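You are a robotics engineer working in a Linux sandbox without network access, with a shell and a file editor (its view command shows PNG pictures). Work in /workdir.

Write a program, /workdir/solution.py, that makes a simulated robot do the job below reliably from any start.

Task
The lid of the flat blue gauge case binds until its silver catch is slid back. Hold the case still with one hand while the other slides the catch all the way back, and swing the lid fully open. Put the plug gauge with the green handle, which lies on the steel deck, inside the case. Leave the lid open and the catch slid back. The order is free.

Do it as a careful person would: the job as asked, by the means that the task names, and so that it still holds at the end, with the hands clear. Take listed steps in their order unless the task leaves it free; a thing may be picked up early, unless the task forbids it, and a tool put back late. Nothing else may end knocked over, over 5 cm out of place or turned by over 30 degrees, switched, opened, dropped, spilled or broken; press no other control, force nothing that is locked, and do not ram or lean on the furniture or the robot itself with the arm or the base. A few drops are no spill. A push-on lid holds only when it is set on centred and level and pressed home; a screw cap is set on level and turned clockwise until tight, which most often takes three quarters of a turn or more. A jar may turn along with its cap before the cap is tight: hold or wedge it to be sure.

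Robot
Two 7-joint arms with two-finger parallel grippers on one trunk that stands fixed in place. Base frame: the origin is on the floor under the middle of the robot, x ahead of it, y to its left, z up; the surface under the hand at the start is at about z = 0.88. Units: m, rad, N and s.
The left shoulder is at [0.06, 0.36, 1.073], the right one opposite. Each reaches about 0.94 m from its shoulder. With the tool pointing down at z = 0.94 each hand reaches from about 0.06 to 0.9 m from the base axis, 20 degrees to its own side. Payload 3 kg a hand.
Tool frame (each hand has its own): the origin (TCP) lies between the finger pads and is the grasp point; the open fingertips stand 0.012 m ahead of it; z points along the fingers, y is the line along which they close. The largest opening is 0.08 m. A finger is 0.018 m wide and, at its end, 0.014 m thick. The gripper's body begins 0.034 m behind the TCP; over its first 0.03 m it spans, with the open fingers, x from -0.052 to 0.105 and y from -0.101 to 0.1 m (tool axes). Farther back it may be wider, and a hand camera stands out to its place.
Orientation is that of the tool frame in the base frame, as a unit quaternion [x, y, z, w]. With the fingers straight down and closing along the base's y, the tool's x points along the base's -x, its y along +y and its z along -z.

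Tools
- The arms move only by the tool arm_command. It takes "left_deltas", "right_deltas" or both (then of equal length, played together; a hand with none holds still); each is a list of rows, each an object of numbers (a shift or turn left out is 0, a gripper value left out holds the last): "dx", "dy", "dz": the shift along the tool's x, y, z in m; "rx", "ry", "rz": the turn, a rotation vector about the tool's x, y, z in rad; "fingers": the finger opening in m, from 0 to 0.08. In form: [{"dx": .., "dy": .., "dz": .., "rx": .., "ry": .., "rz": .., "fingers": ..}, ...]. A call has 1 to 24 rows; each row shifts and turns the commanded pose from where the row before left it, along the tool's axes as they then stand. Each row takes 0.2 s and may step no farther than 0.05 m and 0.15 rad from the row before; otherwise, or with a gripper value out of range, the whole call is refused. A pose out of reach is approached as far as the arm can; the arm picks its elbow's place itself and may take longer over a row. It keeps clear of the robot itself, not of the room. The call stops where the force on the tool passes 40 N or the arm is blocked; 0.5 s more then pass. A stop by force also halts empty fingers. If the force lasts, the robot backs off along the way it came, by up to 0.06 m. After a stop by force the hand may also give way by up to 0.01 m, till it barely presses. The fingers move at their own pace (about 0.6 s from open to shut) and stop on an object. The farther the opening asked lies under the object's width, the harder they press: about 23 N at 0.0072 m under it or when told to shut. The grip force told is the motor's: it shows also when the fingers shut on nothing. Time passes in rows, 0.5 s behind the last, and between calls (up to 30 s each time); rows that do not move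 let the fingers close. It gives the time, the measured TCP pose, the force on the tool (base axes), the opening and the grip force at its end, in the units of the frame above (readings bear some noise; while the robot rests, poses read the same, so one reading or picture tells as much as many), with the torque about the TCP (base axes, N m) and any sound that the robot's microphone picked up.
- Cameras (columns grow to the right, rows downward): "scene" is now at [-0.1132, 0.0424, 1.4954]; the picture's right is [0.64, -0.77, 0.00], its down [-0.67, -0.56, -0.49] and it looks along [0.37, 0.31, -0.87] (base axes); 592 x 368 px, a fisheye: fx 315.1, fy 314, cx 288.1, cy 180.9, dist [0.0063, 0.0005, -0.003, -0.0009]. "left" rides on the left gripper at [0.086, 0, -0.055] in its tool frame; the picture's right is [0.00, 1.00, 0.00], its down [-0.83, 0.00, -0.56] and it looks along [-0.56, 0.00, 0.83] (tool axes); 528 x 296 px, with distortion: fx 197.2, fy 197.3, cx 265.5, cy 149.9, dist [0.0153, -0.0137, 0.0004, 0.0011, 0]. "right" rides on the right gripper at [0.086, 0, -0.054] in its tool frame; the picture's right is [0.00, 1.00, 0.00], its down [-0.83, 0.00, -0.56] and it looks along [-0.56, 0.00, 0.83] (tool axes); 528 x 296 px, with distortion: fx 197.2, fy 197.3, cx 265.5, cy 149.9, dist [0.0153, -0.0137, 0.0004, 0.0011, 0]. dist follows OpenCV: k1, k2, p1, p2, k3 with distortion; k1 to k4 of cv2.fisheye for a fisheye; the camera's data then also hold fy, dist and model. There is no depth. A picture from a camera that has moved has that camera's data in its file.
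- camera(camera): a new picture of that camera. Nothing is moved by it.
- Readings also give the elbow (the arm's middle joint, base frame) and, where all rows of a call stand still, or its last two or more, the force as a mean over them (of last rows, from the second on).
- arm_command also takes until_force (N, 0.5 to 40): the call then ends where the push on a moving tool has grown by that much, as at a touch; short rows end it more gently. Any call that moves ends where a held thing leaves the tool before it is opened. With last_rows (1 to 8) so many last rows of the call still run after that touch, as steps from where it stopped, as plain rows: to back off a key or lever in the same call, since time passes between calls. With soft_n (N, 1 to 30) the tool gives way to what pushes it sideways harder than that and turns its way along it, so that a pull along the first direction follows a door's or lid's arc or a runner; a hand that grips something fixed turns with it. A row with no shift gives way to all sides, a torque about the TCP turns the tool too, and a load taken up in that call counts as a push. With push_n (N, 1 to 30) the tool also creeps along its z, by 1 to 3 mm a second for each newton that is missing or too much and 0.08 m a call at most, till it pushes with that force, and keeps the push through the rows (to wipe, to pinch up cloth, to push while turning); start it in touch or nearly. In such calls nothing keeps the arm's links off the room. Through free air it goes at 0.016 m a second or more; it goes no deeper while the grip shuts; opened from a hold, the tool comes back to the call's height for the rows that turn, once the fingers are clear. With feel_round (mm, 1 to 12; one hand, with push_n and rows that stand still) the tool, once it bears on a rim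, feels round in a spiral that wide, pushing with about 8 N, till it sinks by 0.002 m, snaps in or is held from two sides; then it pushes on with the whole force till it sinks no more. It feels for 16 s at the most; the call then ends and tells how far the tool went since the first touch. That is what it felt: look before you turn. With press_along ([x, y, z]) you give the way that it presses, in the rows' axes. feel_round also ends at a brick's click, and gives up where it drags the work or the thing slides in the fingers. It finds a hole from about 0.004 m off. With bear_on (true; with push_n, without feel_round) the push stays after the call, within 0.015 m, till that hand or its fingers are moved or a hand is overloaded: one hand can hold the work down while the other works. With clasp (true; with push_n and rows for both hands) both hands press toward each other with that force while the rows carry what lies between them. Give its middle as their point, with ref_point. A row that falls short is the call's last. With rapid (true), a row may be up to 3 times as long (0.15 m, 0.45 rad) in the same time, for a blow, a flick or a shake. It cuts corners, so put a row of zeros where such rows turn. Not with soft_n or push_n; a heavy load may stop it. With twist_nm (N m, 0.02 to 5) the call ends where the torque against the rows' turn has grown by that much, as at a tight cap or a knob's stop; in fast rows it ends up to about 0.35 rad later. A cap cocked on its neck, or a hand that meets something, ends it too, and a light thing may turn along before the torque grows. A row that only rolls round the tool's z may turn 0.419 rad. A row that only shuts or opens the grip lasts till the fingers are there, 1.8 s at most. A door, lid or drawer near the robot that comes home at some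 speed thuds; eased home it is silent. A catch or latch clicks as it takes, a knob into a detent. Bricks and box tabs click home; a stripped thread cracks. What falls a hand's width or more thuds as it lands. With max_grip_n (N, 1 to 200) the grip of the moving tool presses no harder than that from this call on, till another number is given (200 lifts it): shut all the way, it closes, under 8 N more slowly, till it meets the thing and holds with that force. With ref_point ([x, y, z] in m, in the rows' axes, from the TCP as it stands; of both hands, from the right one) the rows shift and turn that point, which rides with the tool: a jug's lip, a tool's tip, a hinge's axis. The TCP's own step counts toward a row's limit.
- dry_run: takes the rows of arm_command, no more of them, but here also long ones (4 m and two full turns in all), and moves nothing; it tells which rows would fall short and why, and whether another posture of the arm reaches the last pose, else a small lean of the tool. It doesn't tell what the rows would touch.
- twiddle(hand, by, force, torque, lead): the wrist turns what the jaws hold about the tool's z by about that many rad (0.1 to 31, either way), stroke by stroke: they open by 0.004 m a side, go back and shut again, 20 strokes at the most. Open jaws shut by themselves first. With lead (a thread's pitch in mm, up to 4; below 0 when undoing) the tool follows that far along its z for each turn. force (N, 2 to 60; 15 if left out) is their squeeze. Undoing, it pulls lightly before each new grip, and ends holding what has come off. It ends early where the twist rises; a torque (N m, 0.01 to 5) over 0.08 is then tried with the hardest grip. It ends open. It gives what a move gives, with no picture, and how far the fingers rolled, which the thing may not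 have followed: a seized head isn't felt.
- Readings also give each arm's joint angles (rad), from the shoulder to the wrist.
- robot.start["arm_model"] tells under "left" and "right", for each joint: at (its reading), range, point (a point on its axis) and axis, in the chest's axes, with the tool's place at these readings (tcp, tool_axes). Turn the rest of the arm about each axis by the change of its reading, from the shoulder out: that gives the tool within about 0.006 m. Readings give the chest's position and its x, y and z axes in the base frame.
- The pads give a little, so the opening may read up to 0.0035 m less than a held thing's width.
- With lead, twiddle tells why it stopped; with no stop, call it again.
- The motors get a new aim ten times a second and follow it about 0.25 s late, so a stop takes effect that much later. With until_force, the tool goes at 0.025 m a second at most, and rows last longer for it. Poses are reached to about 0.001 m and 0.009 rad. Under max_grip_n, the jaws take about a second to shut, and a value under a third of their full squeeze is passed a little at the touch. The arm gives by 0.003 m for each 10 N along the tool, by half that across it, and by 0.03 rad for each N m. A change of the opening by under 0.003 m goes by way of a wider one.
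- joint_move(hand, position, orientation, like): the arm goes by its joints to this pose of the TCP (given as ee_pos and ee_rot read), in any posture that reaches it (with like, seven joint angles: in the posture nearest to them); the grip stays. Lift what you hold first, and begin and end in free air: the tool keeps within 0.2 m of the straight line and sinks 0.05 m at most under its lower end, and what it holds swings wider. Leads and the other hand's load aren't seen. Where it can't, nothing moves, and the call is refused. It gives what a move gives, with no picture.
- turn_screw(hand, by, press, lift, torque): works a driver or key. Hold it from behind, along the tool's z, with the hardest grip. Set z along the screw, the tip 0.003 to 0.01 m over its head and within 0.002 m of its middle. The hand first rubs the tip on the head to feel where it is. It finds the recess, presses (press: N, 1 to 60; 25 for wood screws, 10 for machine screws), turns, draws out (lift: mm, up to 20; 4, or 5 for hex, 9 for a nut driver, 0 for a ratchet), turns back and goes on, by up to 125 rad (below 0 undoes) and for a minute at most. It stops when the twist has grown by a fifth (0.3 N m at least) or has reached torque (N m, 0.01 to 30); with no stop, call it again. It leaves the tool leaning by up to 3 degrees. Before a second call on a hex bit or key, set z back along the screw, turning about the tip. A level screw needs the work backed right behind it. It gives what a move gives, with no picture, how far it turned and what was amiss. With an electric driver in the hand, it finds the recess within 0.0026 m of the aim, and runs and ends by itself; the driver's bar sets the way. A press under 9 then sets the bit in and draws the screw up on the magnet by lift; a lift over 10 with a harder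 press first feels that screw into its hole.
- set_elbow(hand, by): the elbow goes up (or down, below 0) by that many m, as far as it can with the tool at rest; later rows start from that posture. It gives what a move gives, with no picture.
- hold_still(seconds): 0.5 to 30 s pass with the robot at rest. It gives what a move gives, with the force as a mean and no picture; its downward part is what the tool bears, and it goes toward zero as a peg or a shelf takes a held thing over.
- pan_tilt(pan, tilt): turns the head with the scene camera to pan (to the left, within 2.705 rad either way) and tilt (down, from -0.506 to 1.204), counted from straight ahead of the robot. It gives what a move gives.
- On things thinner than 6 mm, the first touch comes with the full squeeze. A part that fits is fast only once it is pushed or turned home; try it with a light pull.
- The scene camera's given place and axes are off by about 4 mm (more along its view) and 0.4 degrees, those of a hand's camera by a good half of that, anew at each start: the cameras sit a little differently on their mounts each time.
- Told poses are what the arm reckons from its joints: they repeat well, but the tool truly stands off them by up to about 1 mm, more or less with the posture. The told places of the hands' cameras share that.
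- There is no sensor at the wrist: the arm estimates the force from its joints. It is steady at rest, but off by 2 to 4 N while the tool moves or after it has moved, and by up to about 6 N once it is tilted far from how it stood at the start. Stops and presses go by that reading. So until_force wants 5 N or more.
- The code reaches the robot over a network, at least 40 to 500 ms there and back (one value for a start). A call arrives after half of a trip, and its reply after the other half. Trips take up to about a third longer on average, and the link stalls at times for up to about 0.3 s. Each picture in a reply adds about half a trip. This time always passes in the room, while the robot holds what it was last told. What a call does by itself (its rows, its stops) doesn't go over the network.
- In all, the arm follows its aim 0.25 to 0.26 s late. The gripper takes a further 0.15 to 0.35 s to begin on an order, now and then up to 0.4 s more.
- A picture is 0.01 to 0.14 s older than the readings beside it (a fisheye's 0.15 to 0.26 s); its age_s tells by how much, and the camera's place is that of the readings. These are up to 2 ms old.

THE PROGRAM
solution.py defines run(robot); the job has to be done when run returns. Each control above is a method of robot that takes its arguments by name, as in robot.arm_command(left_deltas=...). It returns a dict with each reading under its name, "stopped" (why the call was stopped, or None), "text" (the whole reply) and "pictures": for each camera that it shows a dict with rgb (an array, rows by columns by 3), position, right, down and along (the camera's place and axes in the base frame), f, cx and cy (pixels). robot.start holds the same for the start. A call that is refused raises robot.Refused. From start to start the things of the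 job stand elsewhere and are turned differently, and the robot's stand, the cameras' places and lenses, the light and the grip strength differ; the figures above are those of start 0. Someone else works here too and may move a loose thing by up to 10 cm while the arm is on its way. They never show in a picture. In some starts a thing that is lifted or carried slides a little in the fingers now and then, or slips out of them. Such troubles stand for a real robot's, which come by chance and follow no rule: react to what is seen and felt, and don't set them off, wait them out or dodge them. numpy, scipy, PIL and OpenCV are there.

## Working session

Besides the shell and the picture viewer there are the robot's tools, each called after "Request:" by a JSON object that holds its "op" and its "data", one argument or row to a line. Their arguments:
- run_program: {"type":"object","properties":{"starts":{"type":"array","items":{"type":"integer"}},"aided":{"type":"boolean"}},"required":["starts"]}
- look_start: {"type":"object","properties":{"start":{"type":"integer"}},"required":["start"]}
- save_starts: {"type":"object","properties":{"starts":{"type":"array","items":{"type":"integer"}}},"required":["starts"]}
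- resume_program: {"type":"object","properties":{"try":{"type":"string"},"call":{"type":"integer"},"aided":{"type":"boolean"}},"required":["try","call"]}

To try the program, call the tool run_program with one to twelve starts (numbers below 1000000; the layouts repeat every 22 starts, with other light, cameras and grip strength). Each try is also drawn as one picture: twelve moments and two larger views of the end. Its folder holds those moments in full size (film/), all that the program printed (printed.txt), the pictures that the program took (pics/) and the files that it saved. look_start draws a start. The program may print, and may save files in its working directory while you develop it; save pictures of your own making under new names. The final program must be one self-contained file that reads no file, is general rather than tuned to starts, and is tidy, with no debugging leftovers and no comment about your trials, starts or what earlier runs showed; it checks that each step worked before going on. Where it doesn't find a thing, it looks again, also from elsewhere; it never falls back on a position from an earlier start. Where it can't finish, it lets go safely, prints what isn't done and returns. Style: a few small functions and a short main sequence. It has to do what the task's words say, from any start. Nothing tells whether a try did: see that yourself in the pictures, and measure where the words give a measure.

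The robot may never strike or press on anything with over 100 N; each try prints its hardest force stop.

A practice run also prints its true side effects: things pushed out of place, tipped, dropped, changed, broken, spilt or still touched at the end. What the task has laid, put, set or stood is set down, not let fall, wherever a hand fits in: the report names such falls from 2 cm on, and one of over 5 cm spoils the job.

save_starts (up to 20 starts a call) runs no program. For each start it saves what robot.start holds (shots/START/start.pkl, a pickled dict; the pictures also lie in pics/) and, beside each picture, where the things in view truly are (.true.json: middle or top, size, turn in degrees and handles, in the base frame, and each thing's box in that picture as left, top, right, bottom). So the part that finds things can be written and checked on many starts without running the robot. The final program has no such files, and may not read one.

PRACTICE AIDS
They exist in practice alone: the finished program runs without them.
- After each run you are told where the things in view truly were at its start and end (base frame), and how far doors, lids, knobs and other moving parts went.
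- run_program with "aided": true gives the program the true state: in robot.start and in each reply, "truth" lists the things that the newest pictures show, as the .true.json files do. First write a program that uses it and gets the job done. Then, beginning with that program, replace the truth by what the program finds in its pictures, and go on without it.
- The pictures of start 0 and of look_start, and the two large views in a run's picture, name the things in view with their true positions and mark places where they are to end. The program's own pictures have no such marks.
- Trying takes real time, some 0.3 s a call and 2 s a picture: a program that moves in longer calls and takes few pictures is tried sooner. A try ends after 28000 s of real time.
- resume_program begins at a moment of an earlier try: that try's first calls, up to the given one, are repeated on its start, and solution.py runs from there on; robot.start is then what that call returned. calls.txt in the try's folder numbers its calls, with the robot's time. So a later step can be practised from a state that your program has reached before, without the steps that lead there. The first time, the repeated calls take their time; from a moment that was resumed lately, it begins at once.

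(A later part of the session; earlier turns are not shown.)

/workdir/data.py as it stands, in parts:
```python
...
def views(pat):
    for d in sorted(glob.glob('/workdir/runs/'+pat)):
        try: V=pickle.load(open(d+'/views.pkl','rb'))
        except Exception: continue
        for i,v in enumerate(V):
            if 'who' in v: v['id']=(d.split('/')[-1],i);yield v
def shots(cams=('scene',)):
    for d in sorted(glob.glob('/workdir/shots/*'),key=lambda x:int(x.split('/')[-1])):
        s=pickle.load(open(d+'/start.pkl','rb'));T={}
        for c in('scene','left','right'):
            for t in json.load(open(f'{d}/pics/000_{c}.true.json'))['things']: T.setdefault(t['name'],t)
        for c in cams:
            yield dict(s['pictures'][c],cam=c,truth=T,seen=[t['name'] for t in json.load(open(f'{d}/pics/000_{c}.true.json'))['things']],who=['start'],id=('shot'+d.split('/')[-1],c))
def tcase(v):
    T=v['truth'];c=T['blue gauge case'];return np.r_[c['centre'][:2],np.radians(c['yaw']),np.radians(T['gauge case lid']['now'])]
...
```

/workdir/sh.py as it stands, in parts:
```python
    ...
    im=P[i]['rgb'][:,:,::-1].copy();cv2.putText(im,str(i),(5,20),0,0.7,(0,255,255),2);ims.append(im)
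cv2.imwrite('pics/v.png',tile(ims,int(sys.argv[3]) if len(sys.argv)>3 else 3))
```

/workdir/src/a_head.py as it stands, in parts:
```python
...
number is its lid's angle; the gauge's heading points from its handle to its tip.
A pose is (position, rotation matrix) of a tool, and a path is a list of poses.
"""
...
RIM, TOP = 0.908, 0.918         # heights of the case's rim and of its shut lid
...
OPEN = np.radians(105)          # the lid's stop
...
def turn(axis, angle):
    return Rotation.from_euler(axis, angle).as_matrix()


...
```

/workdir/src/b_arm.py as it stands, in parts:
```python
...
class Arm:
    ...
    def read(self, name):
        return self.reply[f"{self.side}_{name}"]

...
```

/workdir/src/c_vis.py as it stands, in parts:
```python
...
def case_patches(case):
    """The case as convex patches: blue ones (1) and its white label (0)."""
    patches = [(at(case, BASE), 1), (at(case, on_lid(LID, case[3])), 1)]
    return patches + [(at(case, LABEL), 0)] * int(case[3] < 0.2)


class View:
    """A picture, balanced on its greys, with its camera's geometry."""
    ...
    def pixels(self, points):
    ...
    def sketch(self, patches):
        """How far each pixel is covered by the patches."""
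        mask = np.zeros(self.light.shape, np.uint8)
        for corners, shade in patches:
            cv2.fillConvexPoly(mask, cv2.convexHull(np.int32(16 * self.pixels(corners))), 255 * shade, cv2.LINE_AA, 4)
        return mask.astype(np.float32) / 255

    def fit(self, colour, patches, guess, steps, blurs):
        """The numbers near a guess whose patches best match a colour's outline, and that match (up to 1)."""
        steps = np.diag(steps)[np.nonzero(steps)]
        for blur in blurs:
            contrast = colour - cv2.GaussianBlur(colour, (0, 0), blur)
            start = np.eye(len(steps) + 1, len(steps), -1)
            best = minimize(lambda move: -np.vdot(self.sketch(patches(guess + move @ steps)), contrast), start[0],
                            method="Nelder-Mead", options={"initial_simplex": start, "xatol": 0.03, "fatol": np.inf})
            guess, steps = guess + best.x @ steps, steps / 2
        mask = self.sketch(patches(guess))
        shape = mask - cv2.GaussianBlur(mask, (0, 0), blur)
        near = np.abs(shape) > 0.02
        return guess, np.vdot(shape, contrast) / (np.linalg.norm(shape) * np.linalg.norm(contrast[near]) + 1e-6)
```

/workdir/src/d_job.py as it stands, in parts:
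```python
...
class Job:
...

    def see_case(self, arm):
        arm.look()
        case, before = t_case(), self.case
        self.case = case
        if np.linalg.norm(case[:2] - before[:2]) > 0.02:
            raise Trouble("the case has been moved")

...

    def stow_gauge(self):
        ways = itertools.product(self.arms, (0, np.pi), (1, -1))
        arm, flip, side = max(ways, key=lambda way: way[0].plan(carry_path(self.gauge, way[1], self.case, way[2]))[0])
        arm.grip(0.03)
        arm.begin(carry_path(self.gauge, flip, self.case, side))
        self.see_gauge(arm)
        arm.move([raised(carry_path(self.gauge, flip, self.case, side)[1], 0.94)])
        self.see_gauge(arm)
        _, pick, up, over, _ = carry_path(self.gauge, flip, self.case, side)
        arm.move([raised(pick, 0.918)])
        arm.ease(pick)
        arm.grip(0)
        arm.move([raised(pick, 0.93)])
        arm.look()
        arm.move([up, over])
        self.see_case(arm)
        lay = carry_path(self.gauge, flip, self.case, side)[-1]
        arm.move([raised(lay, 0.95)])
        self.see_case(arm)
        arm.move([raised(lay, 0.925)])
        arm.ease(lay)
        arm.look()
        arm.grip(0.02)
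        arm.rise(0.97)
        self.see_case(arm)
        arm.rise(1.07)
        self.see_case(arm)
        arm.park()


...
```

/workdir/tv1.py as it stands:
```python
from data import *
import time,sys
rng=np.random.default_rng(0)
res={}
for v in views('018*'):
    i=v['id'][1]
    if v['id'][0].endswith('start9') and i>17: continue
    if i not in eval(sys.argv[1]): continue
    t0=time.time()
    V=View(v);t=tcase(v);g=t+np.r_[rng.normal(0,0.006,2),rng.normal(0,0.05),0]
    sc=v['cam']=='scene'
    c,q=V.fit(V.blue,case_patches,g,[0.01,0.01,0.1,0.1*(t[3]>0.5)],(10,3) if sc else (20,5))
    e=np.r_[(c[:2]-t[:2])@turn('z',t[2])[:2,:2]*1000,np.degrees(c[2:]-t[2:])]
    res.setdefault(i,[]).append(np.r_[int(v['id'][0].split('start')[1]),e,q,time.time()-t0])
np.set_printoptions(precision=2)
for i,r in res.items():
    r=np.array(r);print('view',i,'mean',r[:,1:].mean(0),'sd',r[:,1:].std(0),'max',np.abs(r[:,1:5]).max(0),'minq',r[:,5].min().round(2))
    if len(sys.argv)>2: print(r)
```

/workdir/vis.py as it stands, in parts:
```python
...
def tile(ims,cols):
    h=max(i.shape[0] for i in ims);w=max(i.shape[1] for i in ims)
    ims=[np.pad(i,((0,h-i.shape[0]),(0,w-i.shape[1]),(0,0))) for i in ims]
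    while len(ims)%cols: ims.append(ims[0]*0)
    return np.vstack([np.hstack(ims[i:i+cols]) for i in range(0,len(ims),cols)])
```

```bash
cd /workdir && python tv1.py "[3,4,11,13,19]" 1; python - <<'E'
from data import *
for v in list(shots())[:22]:
    T=v['truth'];c=T['blue gauge case'];g=T['green plug gauge'];e=T.get('belt emergency stop');t=T.get('empty graphite tray')
    cs=np.r_[c['centre'][:2],np.radians(c['yaw'])]
    rel=(np.array(g['centre'][:2])-cs[:2])@turn('z',cs[2])[:2,:2]
    print(v['id'][0],c['centre'][:2],c['yaw'],'g',g['centre'][:2],g['yaw']+90,'rel',rel,'estop',e and e['centre'],'tray',t and t['centre'])
E
```

```text
view 3 mean [-1.19  1.19  0.08  0.    0.61  0.09] sd [1.91 1.42 0.49 0.   0.09 0.02] max [4.23 3.23 0.93 0.  ] minq 0.45
[[ 0.    3.37  3.23  0.51  0.    0.66  0.1 ]
 [10.   -0.94  1.24 -0.33  0.    0.58  0.1 ]
 [11.    0.27  1.38  0.66  0.    0.46  0.09]
 [12.   -1.68  2.44  0.37  0.    0.68  0.09]
 [15.   -0.19 -1.31 -0.56  0.    0.67  0.09]
 [ 2.   -1.22  2.17 -0.93  0.    0.63  0.07]
 [ 3.   -1.4  -0.88 -0.16  0.    0.5   0.08]
 [ 4.   -3.98  2.03  0.08  0.    0.65  0.09]
 [ 5.   -2.37 -0.11  0.81  0.    0.63  0.08]
 [ 6.   -0.22 -0.06  0.29  0.    0.72  0.08]
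 [ 7.   -1.75  2.87 -0.01  0.    0.45  0.13]
 [ 9.   -4.23  1.24  0.19  0.    0.68  0.09]]
view 4 mean [-1.65  1.06 -0.07  0.    0.5   0.09] sd [2.13 2.14 0.39 0.   0.08 0.03] max [5.44 6.24 0.73 0.  ] minq 0.36
[[ 0.    1.91  1.8   0.05  0.    0.59  0.09]
 [10.   -1.83  0.85 -0.39  0.    0.4   0.09]
 [11.    2.27  6.24  0.65  0.    0.42  0.08]
 [12.   -3.12  1.85  0.05  0.    0.59  0.09]
 [15.   -1.19 -1.2  -0.48  0.    0.56  0.07]
 [ 2.   -1.88  1.7  -0.45  0.    0.46  0.06]
 [ 3.   -0.8   2.35 -0.32  0.    0.41  0.09]
 [ 4.   -3.97  2.06 -0.29  0.    0.53  0.17]
 [ 5.   -3.37 -0.9   0.73  0.    0.59  0.08]
 [ 6.   -1.23 -0.38 -0.37  0.    0.55  0.08]
 [ 7.   -1.14 -2.55 -0.1   0.    0.36  0.14]
 [ 9.   -5.44  0.91  0.07  0.    0.58  0.08]]
view 11 mean [-0.74  0.33  0.03  0.    0.63  0.08] sd [1.2  1.87 0.36 0.   0.09 0.02] max [2.3  3.47 0.93 0.  ] minq 0.39
[[ 0.    0.79  1.5   0.06  0.    0.59  0.07]
 [10.   -2.3   1.7  -0.37  0.    0.62  0.07]
 [11.    0.88  1.93  0.93  0.    0.69  0.08]
 [12.    1.3  -1.21 -0.14  0.    0.66  0.07]
 [15.   -1.85 -2.   -0.37  0.    0.67  0.07]
 [ 2.   -2.24 -0.68  0.43  0.    0.71  0.08]
 [ 3.   -1.02  3.47 -0.02  0.    0.39  0.08]
 [ 4.    0.21 -2.28 -0.38  0.    0.54  0.14]
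 [ 5.   -1.33  1.1  -0.08  0.    0.7   0.08]
 [ 6.   -0.99 -0.9   0.2   0.    0.52  0.08]
 [ 7.   -0.73 -1.4   0.01  0.    0.71  0.06]
 [ 9.   -1.59  2.69  0.03  0.    0.71  0.07]]
view 13 mean [-0.4   0.57  0.09 -1.03  0.76  0.1 ] sd [1.36 1.56 0.41 0.58 0.02 0.03] max [2.7  3.13 0.96 2.16] minq 0.73
[[ 0.   -0.02  3.13  0.4  -1.17  0.78  0.08]
 [10.   -1.8   0.55 -0.67 -0.54  0.77  0.09]
 [11.    1.68  2.19  0.29 -0.75  0.76  0.09]
 [12.    1.49 -0.07  0.96 -0.32  0.74  0.08]
 [15.   -2.22 -1.07  0.11 -0.42  0.79  0.09]
 [ 2.   -0.94  0.23  0.21 -0.72  0.8   0.1 ]
 [ 3.   -2.7   2.05 -0.12 -2.16  0.73  0.09]
 [ 4.    0.61 -1.88 -0.07 -1.44  0.75  0.19]
 [ 5.    0.85  1.09 -0.15 -0.8   0.76  0.08]
 [ 6.   -1.02 -0.47  0.01 -1.87  0.73  0.1 ]
 [ 7.    0.04 -1.38  0.5  -0.56  0.78  0.08]
 [ 9.   -0.72  2.43 -0.37 -1.55  0.76  0.08]]
view 19 mean [ 0.85 -0.49  0.19  7.32  0.55  0.11] sd [2.6  2.5  0.38 4.17 0.19 0.04] max [ 6.46  5.08  0.77 14.74] minq 0.0
[[ 0.   -1.94 -3.72  0.77  2.31  0.68  0.1 ]
 [10.   -1.08  1.37  0.07  4.95  0.71  0.11]
 [11.   -1.03  0.89  0.55 10.    0.54  0.1 ]
 [12.    1.01 -0.68  0.56 10.44  0.51  0.11]
 [15.    2.8  -0.27 -0.45 10.25  0.6   0.09]
 [ 2.   -1.01 -2.38 -0.21  8.36  0.64  0.1 ]
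 [ 3.    0.67 -1.48  0.63  3.37  0.64  0.09]
 [ 4.   -2.28  2.33  0.04 14.74  0.65  0.22]
 [ 5.    6.46 -5.08 -0.04  0.    0.    0.06]
 [ 6.    4.03  3.88  0.34  6.01  0.5   0.1 ]
 [ 7.    1.74 -0.27 -0.12 10.12  0.54  0.12]]
shot0 [0.465, 0.109] -106.0 g [0.534, 0.398] 125.0 rel [-0.297 -0.013] estop [0.455, 0.69, 0.961] tray [0.768, -0.17, 0.883]
shot1 [0.522, -0.135] 8.0 g [0.619, 0.474] -81.0 rel [0.181 0.59 ] estop None tray [0.768, -0.12, 0.883]
shot2 [0.495, -0.184] -165.0 g [0.609, 0.236] 101.0 rel [-0.219 -0.376] estop None tray None
shot3 [0.46, -0.063] 101.0 g [0.484, 0.082] 215.0 rel [ 0.138 -0.051] estop None tray [0.718, -0.22, 0.883]
shot4 [0.547, -0.09] 143.0 g [0.62, 0.336] 88.0 rel [ 0.198 -0.384] estop [0.505, 0.64, 0.961] tray None
shot5 [0.488, -0.029] 113.0 g [0.543, 0.563] 109.0 rel [ 0.523 -0.282] estop None tray [0.818, -0.17, 0.883]
shot6 [0.543, -0.186] 121.0 g [0.534, 0.1] 21.0 rel [ 0.25 -0.14] estop None tray [0.818, -0.12, 0.883]
shot7 [0.595, -0.098] -179.0 g [0.633, 0.187] 241.0 rel [-0.043 -0.284] estop None tray None
shot8 [0.433, 0.2] -129.0 g [0.608, 0.166] 235.0 rel [-0.084  0.157] estop [0.455, 0.74, 0.961] tray [0.768, -0.12, 0.883]
shot9 [0.46, -0.189] 114.0 g [0.424, 0.15] 256.0 rel [ 0.324 -0.105] estop None tray None
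shot10 [0.475, -0.029] 35.0 g [0.517, 0.187] 167.0 rel [0.158 0.153] estop None tray [0.718, -0.12, 0.883]
shot11 [0.518, -0.03] 108.0 g [0.47, 0.226] 77.0 rel [ 0.258 -0.033] estop None tray [0.818, -0.12, 0.883]
shot12 [0.436, -0.38] 135.0 g [0.39, -0.002] 13.0 rel [ 0.3   -0.235] estop None tray None
shot13 [0.461, -0.099] -2.0 g [0.528, 0.17] 258.0 rel [0.058 0.271] estop None tray None
shot14 [0.446, -0.189] 84.0 g [0.472, 0.279] -75.0 rel [0.468 0.023] estop None tray [0.718, -0.22, 0.883]
shot15 [0.515, -0.317] -154.0 g [0.5, 0.216] 28.0 rel [-0.22  -0.486] estop None tray [0.768, -0.22, 0.883]
shot16 [0.479, -0.051] 23.0 g [0.537, 0.216] 262.0 rel [0.158 0.223] estop None tray [0.718, -0.12, 0.883]
shot17 [0.455, -0.123] -158.0 g [0.49, 0.192] 134.0 rel [-0.15  -0.279] estop None tray [0.768, -0.22, 0.883]
shot18 [0.451, -0.104] 83.0 g [0.49, 0.044] 144.0 rel [ 0.152 -0.021] estop None tray [0.718, -0.17, 0.883]
shot19 [0.415, -0.223] -4.0 g [0.417, 0.256] 99.0 rel [-0.031  0.478] estop None tray [0.768, -0.22, 0.883]
shot20 [0.444, -0.129] 178.0 g [0.47, 0.136] -48.0 rel [-0.017 -0.266] estop None tray [0.718, -0.22, 0.883]
shot21 [0.535, -0.328] 82.0 g [0.478, 0.025] -80.0 rel [0.342 0.106] estop None tray [0.768, -0.17, 0.883]
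```

```bash
cd /workdir && cat >> src/c_vis.py <<'E'

    def blobs(self, colour, height):
        """Each patch of a colour, taken to lie at a height over the bench, as its points' x and y."""
        grid = np.stack(np.meshgrid(np.arange(0.25, 0.85, 0.002), np.arange(-0.65, 0.85, 0.002), height), axis=-1)[:, :, 0]
        mask = cv2.remap(colour, self.pixels(grid).astype(np.float32), None, cv2.INTER_LINEAR) > 0.2
        _, labels, stats, _ = cv2.connectedComponentsWithStats(mask.astype(np.uint8))
        return [grid[labels == i, :2] for i in np.flatnonzero(stats[:, cv2.CC_STAT_AREA] > 40) if i]
E
cat > tv2.py <<'E'
from data import *
import sys
ims=[]
for v in views('018*'):
    if v['id'][1]!=0: continue
    V=View(v)
    grid = np.stack(np.meshgrid(np.arange(0.85,0.25, -0.002), np.arange(0.85,-0.65, -0.002), 0.894,indexing='ij'), axis=-1)[:, :, 0]
    uv=V.pixels(grid).astype(np.float32)
    a=cv2.remap(v['rgb'][:,:,::-1].copy(),uv,None,cv2.INTER_LINEAR)
    b=np.dstack([cv2.remap(c,uv,None,cv2.INTER_LINEAR) for c in (V.blue,V.green,V.red)])
    b=np.uint8(np.clip(b*300+100*(b>0.2),0,255))
    cv2.putText(a,v['id'][0],(5,20),0,0.6,(0,255,255),2)
    ims+= [cv2.resize(np.hstack([a,b]),None,fx=0.62,fy=0.62,interpolation=cv2.INTER_AREA)]
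cv2.imwrite('pics/v.png',tile(ims,2))
E
python tv2.py
```

```text
(no output)
```

View /workdir/pics/v.png

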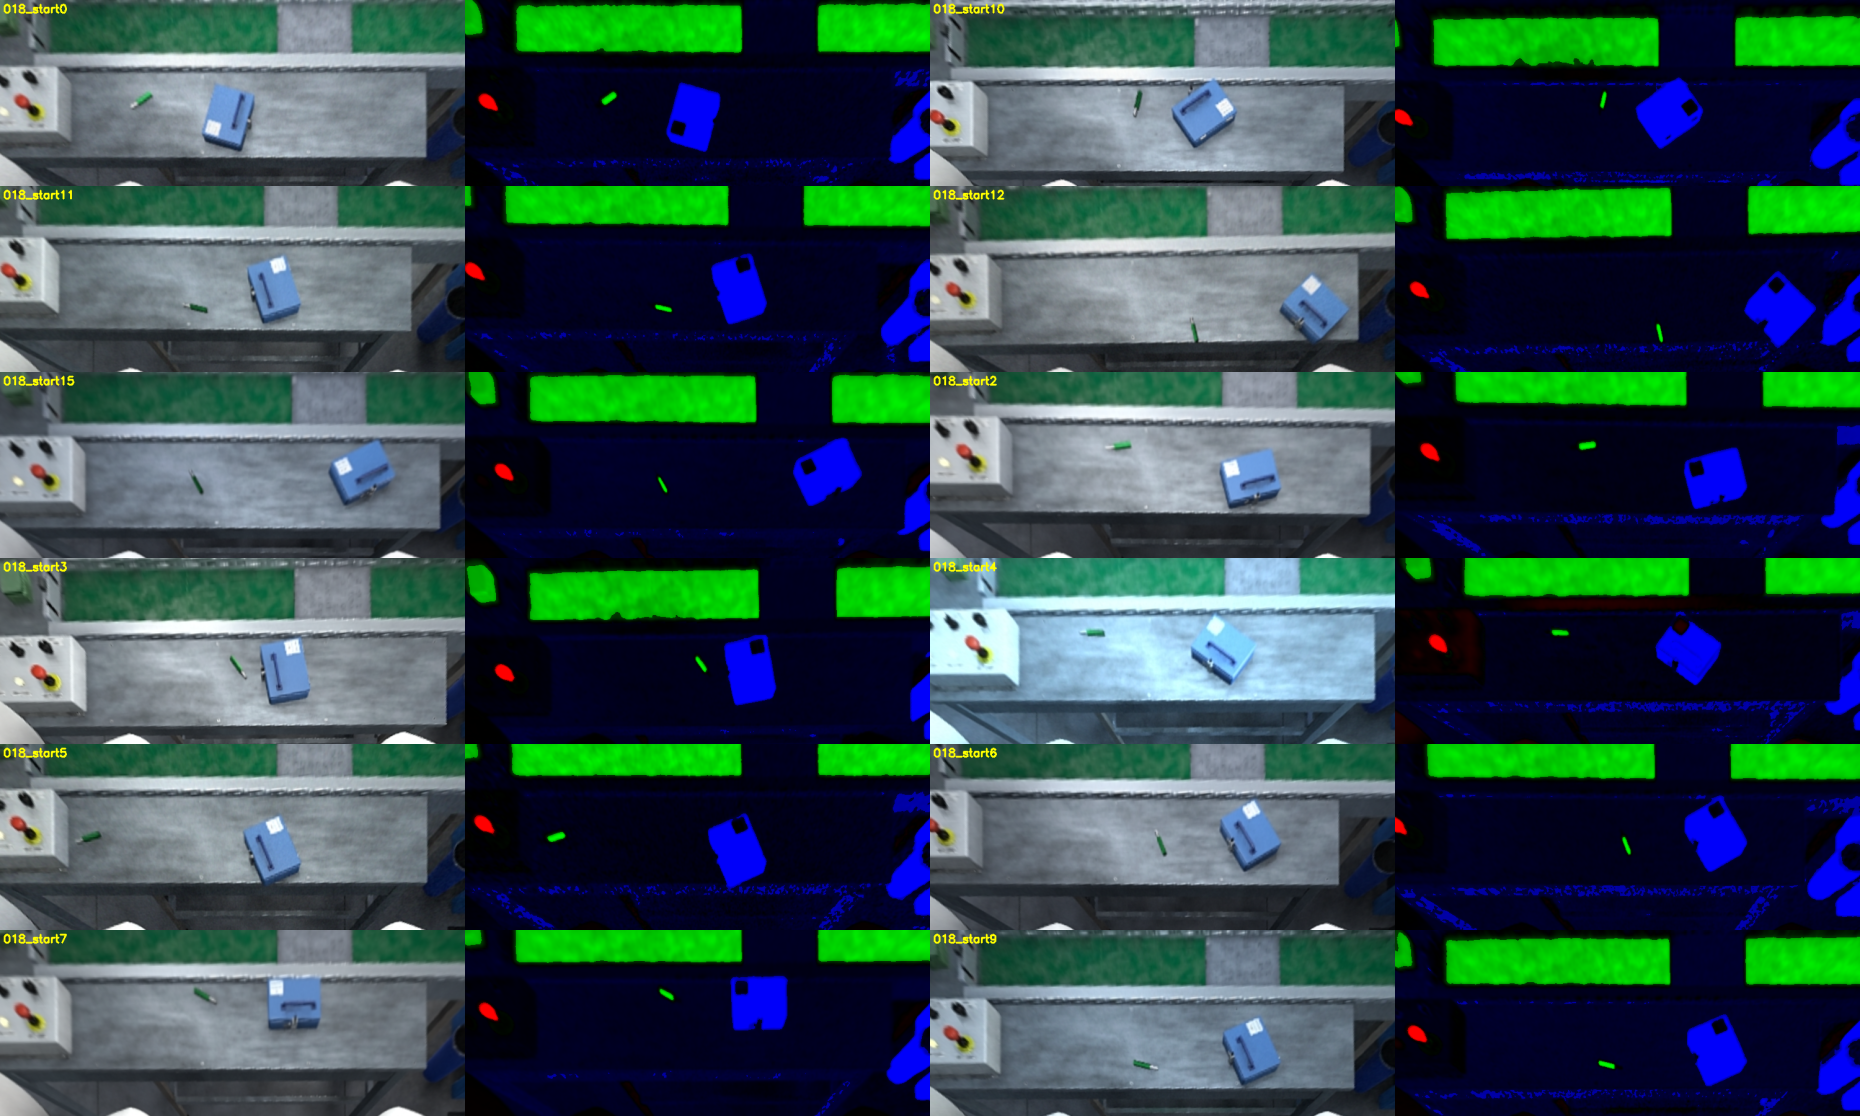

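```bash
cd /workdir && cat >> src/c_vis.py <<'E'


def fit_case(view, guess):
    blurs = (10, 3) if view.picture["model"] == "fisheye" else (20, 5)
    return view.fit(view.blue, case_patches, guess, [0.02, 0.02, 0.2, 0.2 * (guess[3] > 0.5)], blurs)


def find_case(view):
    """The case, shut or open, among the big blue things; None if none of them has its shape."""
    fits = [(None, 0.5)]
    for blob in view.blobs(view.blue, RIM):
        if len(blob) > 2500:
            middle, _, angle = cv2.minAreaRect(np.float32(blob))
            fits += [fit_case(view, np.r_[middle, np.radians(angle + quarter), lid])
                     for quarter in (0, 90, 180, 270) for lid in (0, OPEN)]
    return max(fits, key=lambda fit: fit[1])[0]
E
cat > tv3.py <<'E'
from data import *
import time,sys
for v in views('018*'):
    i=v['id'][1]
    if v['cam']!='scene' or i==9: continue
    t0=time.time()
    V=View(v);t=tcase(v)
    fits=[]
    for blob in V.blobs(V.blue, RIM):
        if len(blob) > 2500:
            middle, _, angle = cv2.minAreaRect(np.float32(blob))
            fits += [fit_case(V, np.r_[middle, np.radians(angle + quarter), lid]) for quarter in (0, 90, 180, 270) for lid in (0, OPEN)]
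    fits.sort(key=lambda f:-f[1])
    def err(c): return np.r_[(c[:2]-t[:2])*1000,(np.degrees(c[2:]-t[2:])+180)%360-180].round(0)
    print(v['id'],len(fits),round(time.time()-t0,1),*[f'{err(c)} {q:.2f} |' for c,q in fits[:3]],'bin',max([q for c,q in fits if np.linalg.norm(c[:2]-t[:2])>0.12]+[0]))
E
python tv3.py
```

```text
('018_start0', 0) 16 2.8 [-0.  2.  2.  0.] 0.68 | [   4.    7. -180.  106.] 0.61 | [   2.    5. -180.    0.] 0.60 | bin 0.32937238
('018_start0', 14) 16 1.8 [ 2.  5.  2. -3.] 0.68 | [   3.   11. -178.    2.] 0.43 | [   3.    7.    0. -105.] 0.41 | bin 0.31646377
('018_start0', 23) 16 2.0 [ 2.  5.  2. -4.] 0.67 | [ 27. 127. 180.  73.] 0.53 | [-120. -691.  160.  -15.] 0.31 | bin 0.5346934
('018_start10', 0) 16 2.2 [ 4. -4.  0.  0.] 0.78 | [   4.   -5. -179.    0.] 0.65 | [  7.  -5.   0. 123.] 0.52 | bin 0.28911042
('018_start10', 14) 16 1.7 [   1.   -7.    1. -105.] 0.50 | [   3.   -7. -179.   12.] 0.47 | [  -1.   -8. -177. -105.] 0.45 | bin 0.28316882
('018_start10', 20) 16 1.6 [   1.   -7.    2. -105.] 0.49 | [  -1.   -8. -178. -105.] 0.45 | [ 7. 18. 89. 34.] 0.41 | bin 0.2914427
('018_start10', 22) 16 1.3 [   1.   -7.    1. -105.] 0.48 | [   3.   -7. -179.   17.] 0.47 | [  -1.   -9. -178. -105.] 0.44 | bin 0.29070714
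('018_start11', 0) 16 1.2 [-8. -1.  0.  0.] 0.69 | [ -6.  -3. 180.   0.] 0.65 | [ -3.  -5. 180. 103.] 0.50 | bin 0.28230542
('018_start11', 14) 16 1.6 [-6. -4. -2. -4.] 0.76 | [-17. -26. -91. -28.] 0.50 | [  -6.   -5.   -1. -105.] 0.44 | bin 0.34578538
('018_start11', 23) 16 1.5 [-6. -3. -1. -4.] 0.75 | [-168. -557. -100.  -53.] 0.28 | [ 50. -71. 137.  10.] 0.25 | bin 0.2780942
('018_start12', 0) 16 1.4 [10. -3.  1.  0.] 0.74 | [ 12.  -4. 179.   0.] 0.63 | [  14.   -8. -177.  114.] 0.42 | bin 0.311917
('018_start12', 14) 16 1.5 [11. -5.  1. -3.] 0.75 | [ 101.  -92. -178.  -37.] 0.68 | [ 101.  -92. -178.  -38.] 0.68 | bin 0.6812546
('018_start12', 23) 16 1.9 [11. -5.  1. -3.] 0.75 | [ 101.  -92. -177.  -38.] 0.66 | [ 152. -166.   92.    9.] 0.40 | bin 0.65606064
('018_start15', 0) 16 1.3 [4. 5. 1. 0.] 0.73 | [   7.    5. -180.    0.] 0.59 | [ 11.   5. 180. 119.] 0.51 | bin 0.34022295
('018_start15', 14) 16 1.6 [ 6.  5.  2. -2.] 0.74 | [   7.    8.   -1. -105.] 0.39 | [ 155.   17. -127. -105.] 0.35 | bin 0.34807342
('018_start15', 23) 16 1.6 [ 6.  5.  2. -2.] 0.74 | [ 158.   16. -127. -105.] 0.35 | [-157. -376. -114. -105.] 0.32 | bin 0.34809515
('018_start2', 0) 16 1.5 [4. 4. 0. 0.] 0.79 | [  6.   6. 179.   0.] 0.64 | [  11.    4. -180.  130.] 0.61 | bin 0.30689624
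('018_start2', 14) 16 1.6 [ 6.  5.  0. -3.] 0.82 | [208.   6. 163.  96.] 0.39 | [  60.   12.  -11. -105.] 0.37 | bin 0.39030492
('018_start2', 20) 16 1.6 [ 6.  5.  0. -3.] 0.82 | [  60.   12.  -10. -105.] 0.37 | [  78.   30. -102. -105.] 0.36 | bin 0.3600371
('018_start2', 22) 16 1.7 [ 6.  5. -0. -3.] 0.82 | [   7.    6.   -1. -105.] 0.50 | [ 59.  12. 172.  28.] 0.39 | bin 0.35543892
('018_start3', 0) 8 0.8 [19. -4.  0.  0.] 0.85 | [18. -3.  0.  1.] 0.85 | [ 20.  -5. 180.   0.] 0.68 | bin 0
('018_start3', 14) 8 0.8 [19. -6.  0. -2.] 0.85 | [  5. -27. -90. -32.] 0.50 | [  18.   -7.  180. -105.] 0.37 | bin 0.24393581
('018_start3', 23) 8 0.8 [19. -6.  0. -2.] 0.85 | [  5. -27. -90. -32.] 0.50 | [  88.  -71. -132. -105.] 0.26 | bin 0.21839282
('018_start4', 0) 16 1.4 [ 0. -5.  1.  0.] 0.60 | [   4.   -6. -180.  129.] 0.52 | [   2.   -5. -180.    0.] 0.47 | bin 0.28764087
('018_start4', 14) 16 1.5 [ 49. -35.   4. -32.] 0.45 | [ 112.  -64. -173.  -71.] 0.37 | [ 181.  -86. -167. -105.] 0.35 | bin 0.36803487
('018_start4', 20) 16 1.6 [ 48. -34.   3. -31.] 0.45 | [ 192.  -92. -166.   97.] 0.42 | [ 175.  -78. -156. -105.] 0.36 | bin 0.41982883
('018_start4', 22) 16 1.8 [ 49. -34.   4. -31.] 0.45 | [ 174.  -84.   15. -105.] 0.39 | [ 111.  -64. -173.  -70.] 0.37 | bin 0.3947776
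('018_start5', 0) 16 1.5 [10.  3.  1.  0.] 0.78 | [ 11.   1. 180.   0.] 0.67 | [ 14.  -1. 179. 106.] 0.49 | bin 0.2946532
('018_start5', 14) 16 1.3 [12.  2. -0. -2.] 0.81 | [  11.    0.  179. -105.] 0.38 | [  64.  -65.  -50. -105.] 0.35 | bin 0.31073633
('018_start5', 17) 16 1.3 [12.  2. -0. -2.] 0.81 | [-107. -552.  -59.  -15.] 0.32 | [  63.  -65.  130. -105.] 0.31 | bin 0.32157704
('018_start5', 26) 16 1.3 [ 31. -41.   1. -25.] 0.44 | [ 121.  -91.  -47. -105.] 0.30 | [ -35. -495.  145. -105.] 0.28 | bin 0.29808253
('018_start6', 0) 16 1.5 [ 5.  8. -0.  0.] 0.74 | [  7.   7. 179.   0.] 0.64 | [ 11.   5. 179. 125.] 0.50 | bin 0.29856095
('018_start6', 14) 16 1.5 [ 6.  6. -2. -3.] 0.80 | [   6.    7. -179.   21.] 0.45 | [-105. -362.  -87. -105.] 0.31 | bin 0.31270424
('018_start6', 23) 16 1.4 [ 6.  6. -2. -3.] 0.80 | [  63.  -79. -173.   69.] 0.34 | [-157. -396. -155.   18.] 0.31 | bin 0.30964604
('018_start7', 0) 16 1.4 [11.  3.  1.  0.] 0.75 | [  18.    2. -180.  140.] 0.68 | [ 13.   4. 180.   0.] 0.66 | bin 0.32883492
('018_start7', 14) 16 1.4 [14.  3.  0. -6.] 0.83 | [ 96.   1. 177.  62.] 0.55 | [  90.   21.  -93. -105.] 0.46 | bin 0.33289647
('018_start7', 23) 16 1.1 [14.  3. -0. -6.] 0.83 | [239.  -0. 179. 117.] 0.42 | [  73.    3.   -3. -105.] 0.41 | bin 0.42297968
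('018_start9', 0) 16 1.3 [-6.  7.  1.  0.] 0.67 | [ -4.   5. 180.   0.] 0.63 | [ -1.   4. 179. 118.] 0.56 | bin 0.28497952
('018_start9', 14) 16 1.4 [-5.  5. -0. -3.] 0.72 | [ -4.   4. 179.  14.] 0.41 | [-107. -401.  -20. -105.] 0.30 | bin 0.29906848
('018_start9', 18) 16 1.3 [-4.  5. -0. -4.] 0.72 | [-107. -401.  -21. -105.] 0.32 | [-113. -407.  165.  -10.] 0.31 | bin 0.3171089
('018_start9', 21) 16 1.4 [-4.  5. -0. -4.] 0.72 | [  40. -107. -180.   75.] 0.43 | [-103. -473.  158.   33.] 0.35 | bin 0.35003752
```

```bash
cd /workdir && python - <<'E'
s=open('src/c_vis.py').read()
old=s[s.index('        mask = self.sketch(patches(guess))\n'):s.index('    def blobs')]
new='''        mask = self.sketch(patches(guess))
        near = cv2.GaussianBlur(mask, (0, 0), 2 * blur) > 0.01
        return guess, np.corrcoef(mask[near], colour[near])[0, 1] if colour[near].any() else 0

'''
s=s.replace(old,new)
open('src/c_vis.py','w').write(s)
E
cat > tv3.py <<'E'
from data import *
import time,sys,warnings
warnings.simplefilter('ignore')
for v in views('018*'):
    i=v['id'][1]
    if v['cam']!='scene' or i not in(0,14): continue
    t0=time.time()
    V=View(v);t=tcase(v)
    G=[]
    for blob in V.blobs(V.blue, RIM):
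        if len(blob) > 2500:
            middle, _, angle = cv2.minAreaRect(np.float32(blob))
            G += [np.r_[middle, np.radians(angle + quarter), 0] for quarter in (0, 90, 180, 270)]
    if i: 
        k=t+[0.09,-0.03,0.1,0];G+=[k+[a,b,0,0] for a in(-.06,0,.06) for b in (-.06,0,.06)]
    fits=[fit_case(V,g) for g in G]
    fits.sort(key=lambda f:-f[1])
    def err(c): return np.r_[(c[:2]-t[:2])*1000,(np.degrees(c[2:]-t[2:])+180)%360-180].round(0)
    good=[f for f in fits if np.abs(err(f[0])).max()<22];bad=[f for f in fits if np.abs(err(f[0])).max()>=22]
    print(v['id'],len(fits),len(good),round(time.time()-t0,1),*[f'{err(c)} {q:.2f} |' for c,q in good[:1]+bad[:2]])
E
python tv3.py;python tv1.py "[1,2,3,4,10,11,13,18,19,22]"
```

```text
('018_start0', 0) 8 1 0.7 [-0.  2.  2.  0.] 0.95 | [   2.    5. -180.    0.] 0.82 | [ -2.   2. 109.   0.] 0.64 |
('018_start0', 14) 17 4 1.6 [ 2.  5.  2. -3.] 0.93 | [ -9.  28.  90. -34.] 0.72 | [ 15.  49.  -1. -26.] 0.71 |
('018_start10', 0) 8 1 0.7 [ 4. -4.  0.  0.] 0.97 | [   4.   -5. -179.    0.] 0.81 | [ 9. 20. 89.  0.] 0.72 |
('018_start10', 14) 17 5 1.7 [ 3. -6.  1. -1.] 0.87 | [   1.   -7.    1. -105.] 0.74 | [  -1.   -8. -177. -105.] 0.74 |
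('018_start11', 0) 8 1 0.7 [-8. -1.  0.  0.] 0.96 | [ -6.  -3. 180.   0.] 0.82 | [-17. -26. -89.   0.] 0.74 |
('018_start11', 14) 17 9 1.9 [-6. -4. -2. -4.] 0.94 | [  -6.   -5.   -1. -105.] 0.65 | [  -6.   -5.  178. -105.] 0.62 |
('018_start12', 0) 8 1 0.6 [10. -3.  1.  0.] 0.94 | [ 12.  -4. 179.   0.] 0.80 | [ 10. -32. -90.   0.] 0.68 |
('018_start12', 14) 17 5 1.6 [11. -5.  1. -2.] 0.88 | [10. -4.  1. 29.] 0.86 | [ 50. -43.   1. -30.] 0.79 |
('018_start15', 0) 8 1 0.7 [4. 5. 1. 0.] 0.95 | [   7.    5. -180.    0.] 0.83 | [  3.   6. 108.   0.] 0.66 |
('018_start15', 14) 17 8 1.8 [ 6.  5.  2. -2.] 0.92 | [   7.    8.   -1. -105.] 0.61 | [ 155.   17. -127. -105.] 0.57 |
('018_start2', 0) 8 1 0.7 [4. 4. 0. 0.] 0.96 | [  6.   6. 179.   0.] 0.82 | [ 11.   3. -70.   0.] 0.67 |
('018_start2', 14) 17 5 1.6 [ 6.  5.  0. -3.] 0.93 | [ 58.  13.  -5. -28.] 0.81 | [ 57.  13.  -5. -28.] 0.81 |
('018_start3', 0) 4 1 0.3 [19. -4.  0.  0.] 0.98 | [ 20.  -5. 180.   0.] 0.83 | [  4. -26. -90.   0.] 0.73 |
('018_start3', 14) 13 8 1.5 [19. -5.  0. -1.] 0.94 | [  18.   -7.  180. -105.] 0.64 | [ 109. -108.  -45. -105.] 0.57 |
('018_start4', 0) 8 1 0.8 [ 0. -5.  1.  0.] 0.93 | [   2.   -5. -180.    0.] 0.78 | [  7. -31. -89.   0.] 0.72 |
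('018_start4', 14) 17 6 1.9 [ 3. -5. -1. -6.] 0.92 | [-0. -4.  5. 32.] 0.89 | [ 55. -35.  13.  67.] 0.77 |
('018_start5', 0) 8 1 0.6 [10.  3.  1.  0.] 0.96 | [ 11.   1. 180.   0.] 0.82 | [  1. -23. -90.   0.] 0.71 |
('018_start5', 14) 17 7 1.8 [12.  2. -1. -2.] 0.94 | [12.  2.  1. 70.] 0.70 | [  11.    0.  179. -105.] 0.62 |
('018_start6', 0) 8 1 0.6 [ 5.  8. -0.  0.] 0.96 | [  7.   7. 179.   0.] 0.83 | [  2. -18. -90.   0.] 0.73 |
('018_start6', 14) 17 9 1.7 [ 6.  6. -2. -3.] 0.93 | [ 127. -105.  106. -105.] 0.53 | [  53.  -45.   23. -105.] 0.52 |
('018_start7', 0) 8 1 0.7 [11.  3.  1.  0.] 0.95 | [ 13.   4. 180.   0.] 0.83 | [ 23.   3. -70.   0.] 0.71 |
('018_start7', 14) 17 6 1.7 [15.  3.  0. -7.] 0.92 | [14.  3. -1. 34.] 0.91 | [14.  2. -1. 34.] 0.91 |
('018_start9', 0) 8 1 0.7 [-6.  7.  1.  0.] 0.95 | [ -4.   5. 180.   0.] 0.80 | [-12. -19. -90.   0.] 0.72 |
('018_start9', 14) 17 8 1.8 [-5.  5. -0. -4.] 0.91 | [ 85. -89.  27. -58.] 0.62 | [  87. -112.  118. -105.] 0.53 |
view 1 mean [-0.83  0.71  0.15  0.    0.93  0.08] sd [1.61 1.75 0.58 0.   0.02 0.  ] max [3.91 3.91 1.12 0.  ] minq 0.9
view 2 mean [-0.48  0.73 -0.09  0.    0.86  0.08] sd [1.77 1.72 1.12 0.   0.06 0.01] max [3.4  3.58 2.73 0.  ] minq 0.74
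view 3 mean [-1.26  1.15  0.07  0.    0.9   0.08] sd [1.83 1.41 0.48 0.   0.03 0.  ] max [4.11 3.25 0.87 0.  ] minq 0.84
view 4 mean [-1.58  1.09 -0.08  0.    0.74  0.08] sd [2.19 2.19 0.41 0.   0.06 0.  ] max [5.21 6.17 0.73 0.  ] minq 0.61
view 10 mean [-0.62  0.71  0.03  0.    0.96  0.08] sd [1.14 1.86 0.3  0.   0.01 0.01] max [1.87 3.81 0.72 0.  ] minq 0.94
view 11 mean [-0.73  0.37  0.01  0.    0.95  0.08] sd [1.17 1.86 0.35 0.   0.01 0.01] max [2.21 3.5  0.87 0.  ] minq 0.93
view 13 mean [-0.42  0.55  0.1  -1.05  0.89  0.11] sd [1.4  1.57 0.38 0.56 0.02 0.01] max [2.73 3.11 0.89 2.14] minq 0.86
view 18 mean [-0.9   0.43  0.44  0.59  0.65  0.1 ] sd [3.21 2.27 0.94 1.83 0.13 0.01] max [9.06 4.69 3.15 3.68] minq 0.25
view 19 mean [ 0.63 -0.16  0.04  5.06  0.58  0.1 ] sd [2.23 2.09 0.68 2.48 0.19 0.01] max [4.25 3.91 1.75 9.5 ] minq 0.0
view 22 mean [-0.65 -0.69  0.2   2.19  0.8   0.1 ] sd [3.07 2.77 0.59 4.59 0.08 0.  ] max [6.98 6.87 1.16 8.25] minq 0.64
```

```bash
cd /workdir && cat > tv4.py <<'E'
from data import *
import time,sys
rng=np.random.default_rng(0)
ims=[]
for v in views('018*'):
    if v['who'][0]!='stow_gauge' or v['who'][1]!='see_case': continue
    V=View(v);t=tcase(v);g=t+np.r_[rng.normal(0,0.006,2),rng.normal(0,0.05),0]
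    if v['position'][2]<1.1: continue
    c,q=V.fit(V.blue,case_patches,g,[0.02,0.02,0.2,0],(20,5))
    e=np.r_[(c[:2]-t[:2])@turn('z',t[2])[:2,:2]*1000,np.degrees(c[2:]-t[2:])]
    print(v['id'],round(v['position'][2],3),e.round(1),round(q,2))
    im=np.hstack([v['rgb'][:,:,::-1],np.uint8(np.dstack([V.blue*500]*3))]).copy()
    m=V.sketch(case_patches(c));cs,_=cv2.findContours(np.uint8(m>0.5),cv2.RETR_LIST,cv2.CHAIN_APPROX_NONE);cv2.drawContours(im,cs,-1,(0,255,255),1)
    cv2.putText(im,str(v['id']),(5,20),0,0.6,(0,255,255),2)
    if np.abs(e).max()>3.5 or q<0.6: ims.append(im)
cv2.imwrite('pics/v.png',cv2.resize(tile(ims[:10],2),None,fx=0.8,fy=0.8))
E
python tv4.py
```

```text
('018_start0', 18) 1.125 [-2.3 -3.7  0.7  0. ] 0.69
('018_start0', 22) 1.126 [-2.3 -3.8  0.8  0. ] 0.77
('018_start10', 18) 1.126 [-1.   1.7 -0.2  0. ] 0.68
('018_start11', 18) 1.124 [-2.   0.1  0.3  0. ] 0.68
('018_start11', 22) 1.123 [-1.9  0.3  0.3  0. ] 0.77
('018_start12', 18) 1.124 [0.7 0.2 0.9 0. ] 0.68
('018_start12', 22) 1.124 [0.4 0.3 0.9 0. ] 0.78
('018_start15', 18) 1.125 [ 1.8 -0.1 -0.4  0. ] 0.67
('018_start15', 22) 1.125 [ 1.9 -0.4 -0.6  0. ] 0.74
('018_start2', 18) 1.126 [-0.6 -2.7 -0.2  0. ] 0.7
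('018_start3', 18) 1.125 [ 0.9 -0.6  0.9  0. ] 0.7
('018_start3', 22) 1.126 [ 0.9 -0.7  0.9  0. ] 0.77
('018_start4', 18) 1.127 [-3.3  2.  -0.1  0. ] 0.7
('018_start5', 21) 1.125 [0.6 1.4 0.4 0. ] 0.67
('018_start5', 25) 1.126 [0.8 1.7 0.3 0. ] 0.76
('018_start6', 18) 1.126 [3.2 3.1 0.1 0. ] 0.67
('018_start6', 22) 1.125 [ 2.8  3.  -0.   0. ] 0.75
('018_start7', 18) 1.127 [ 1.7 -0.4 -0.3  0. ] 0.7
('018_start7', 22) 1.126 [ 1.9 -0.2 -0.2  0. ] 0.78
```

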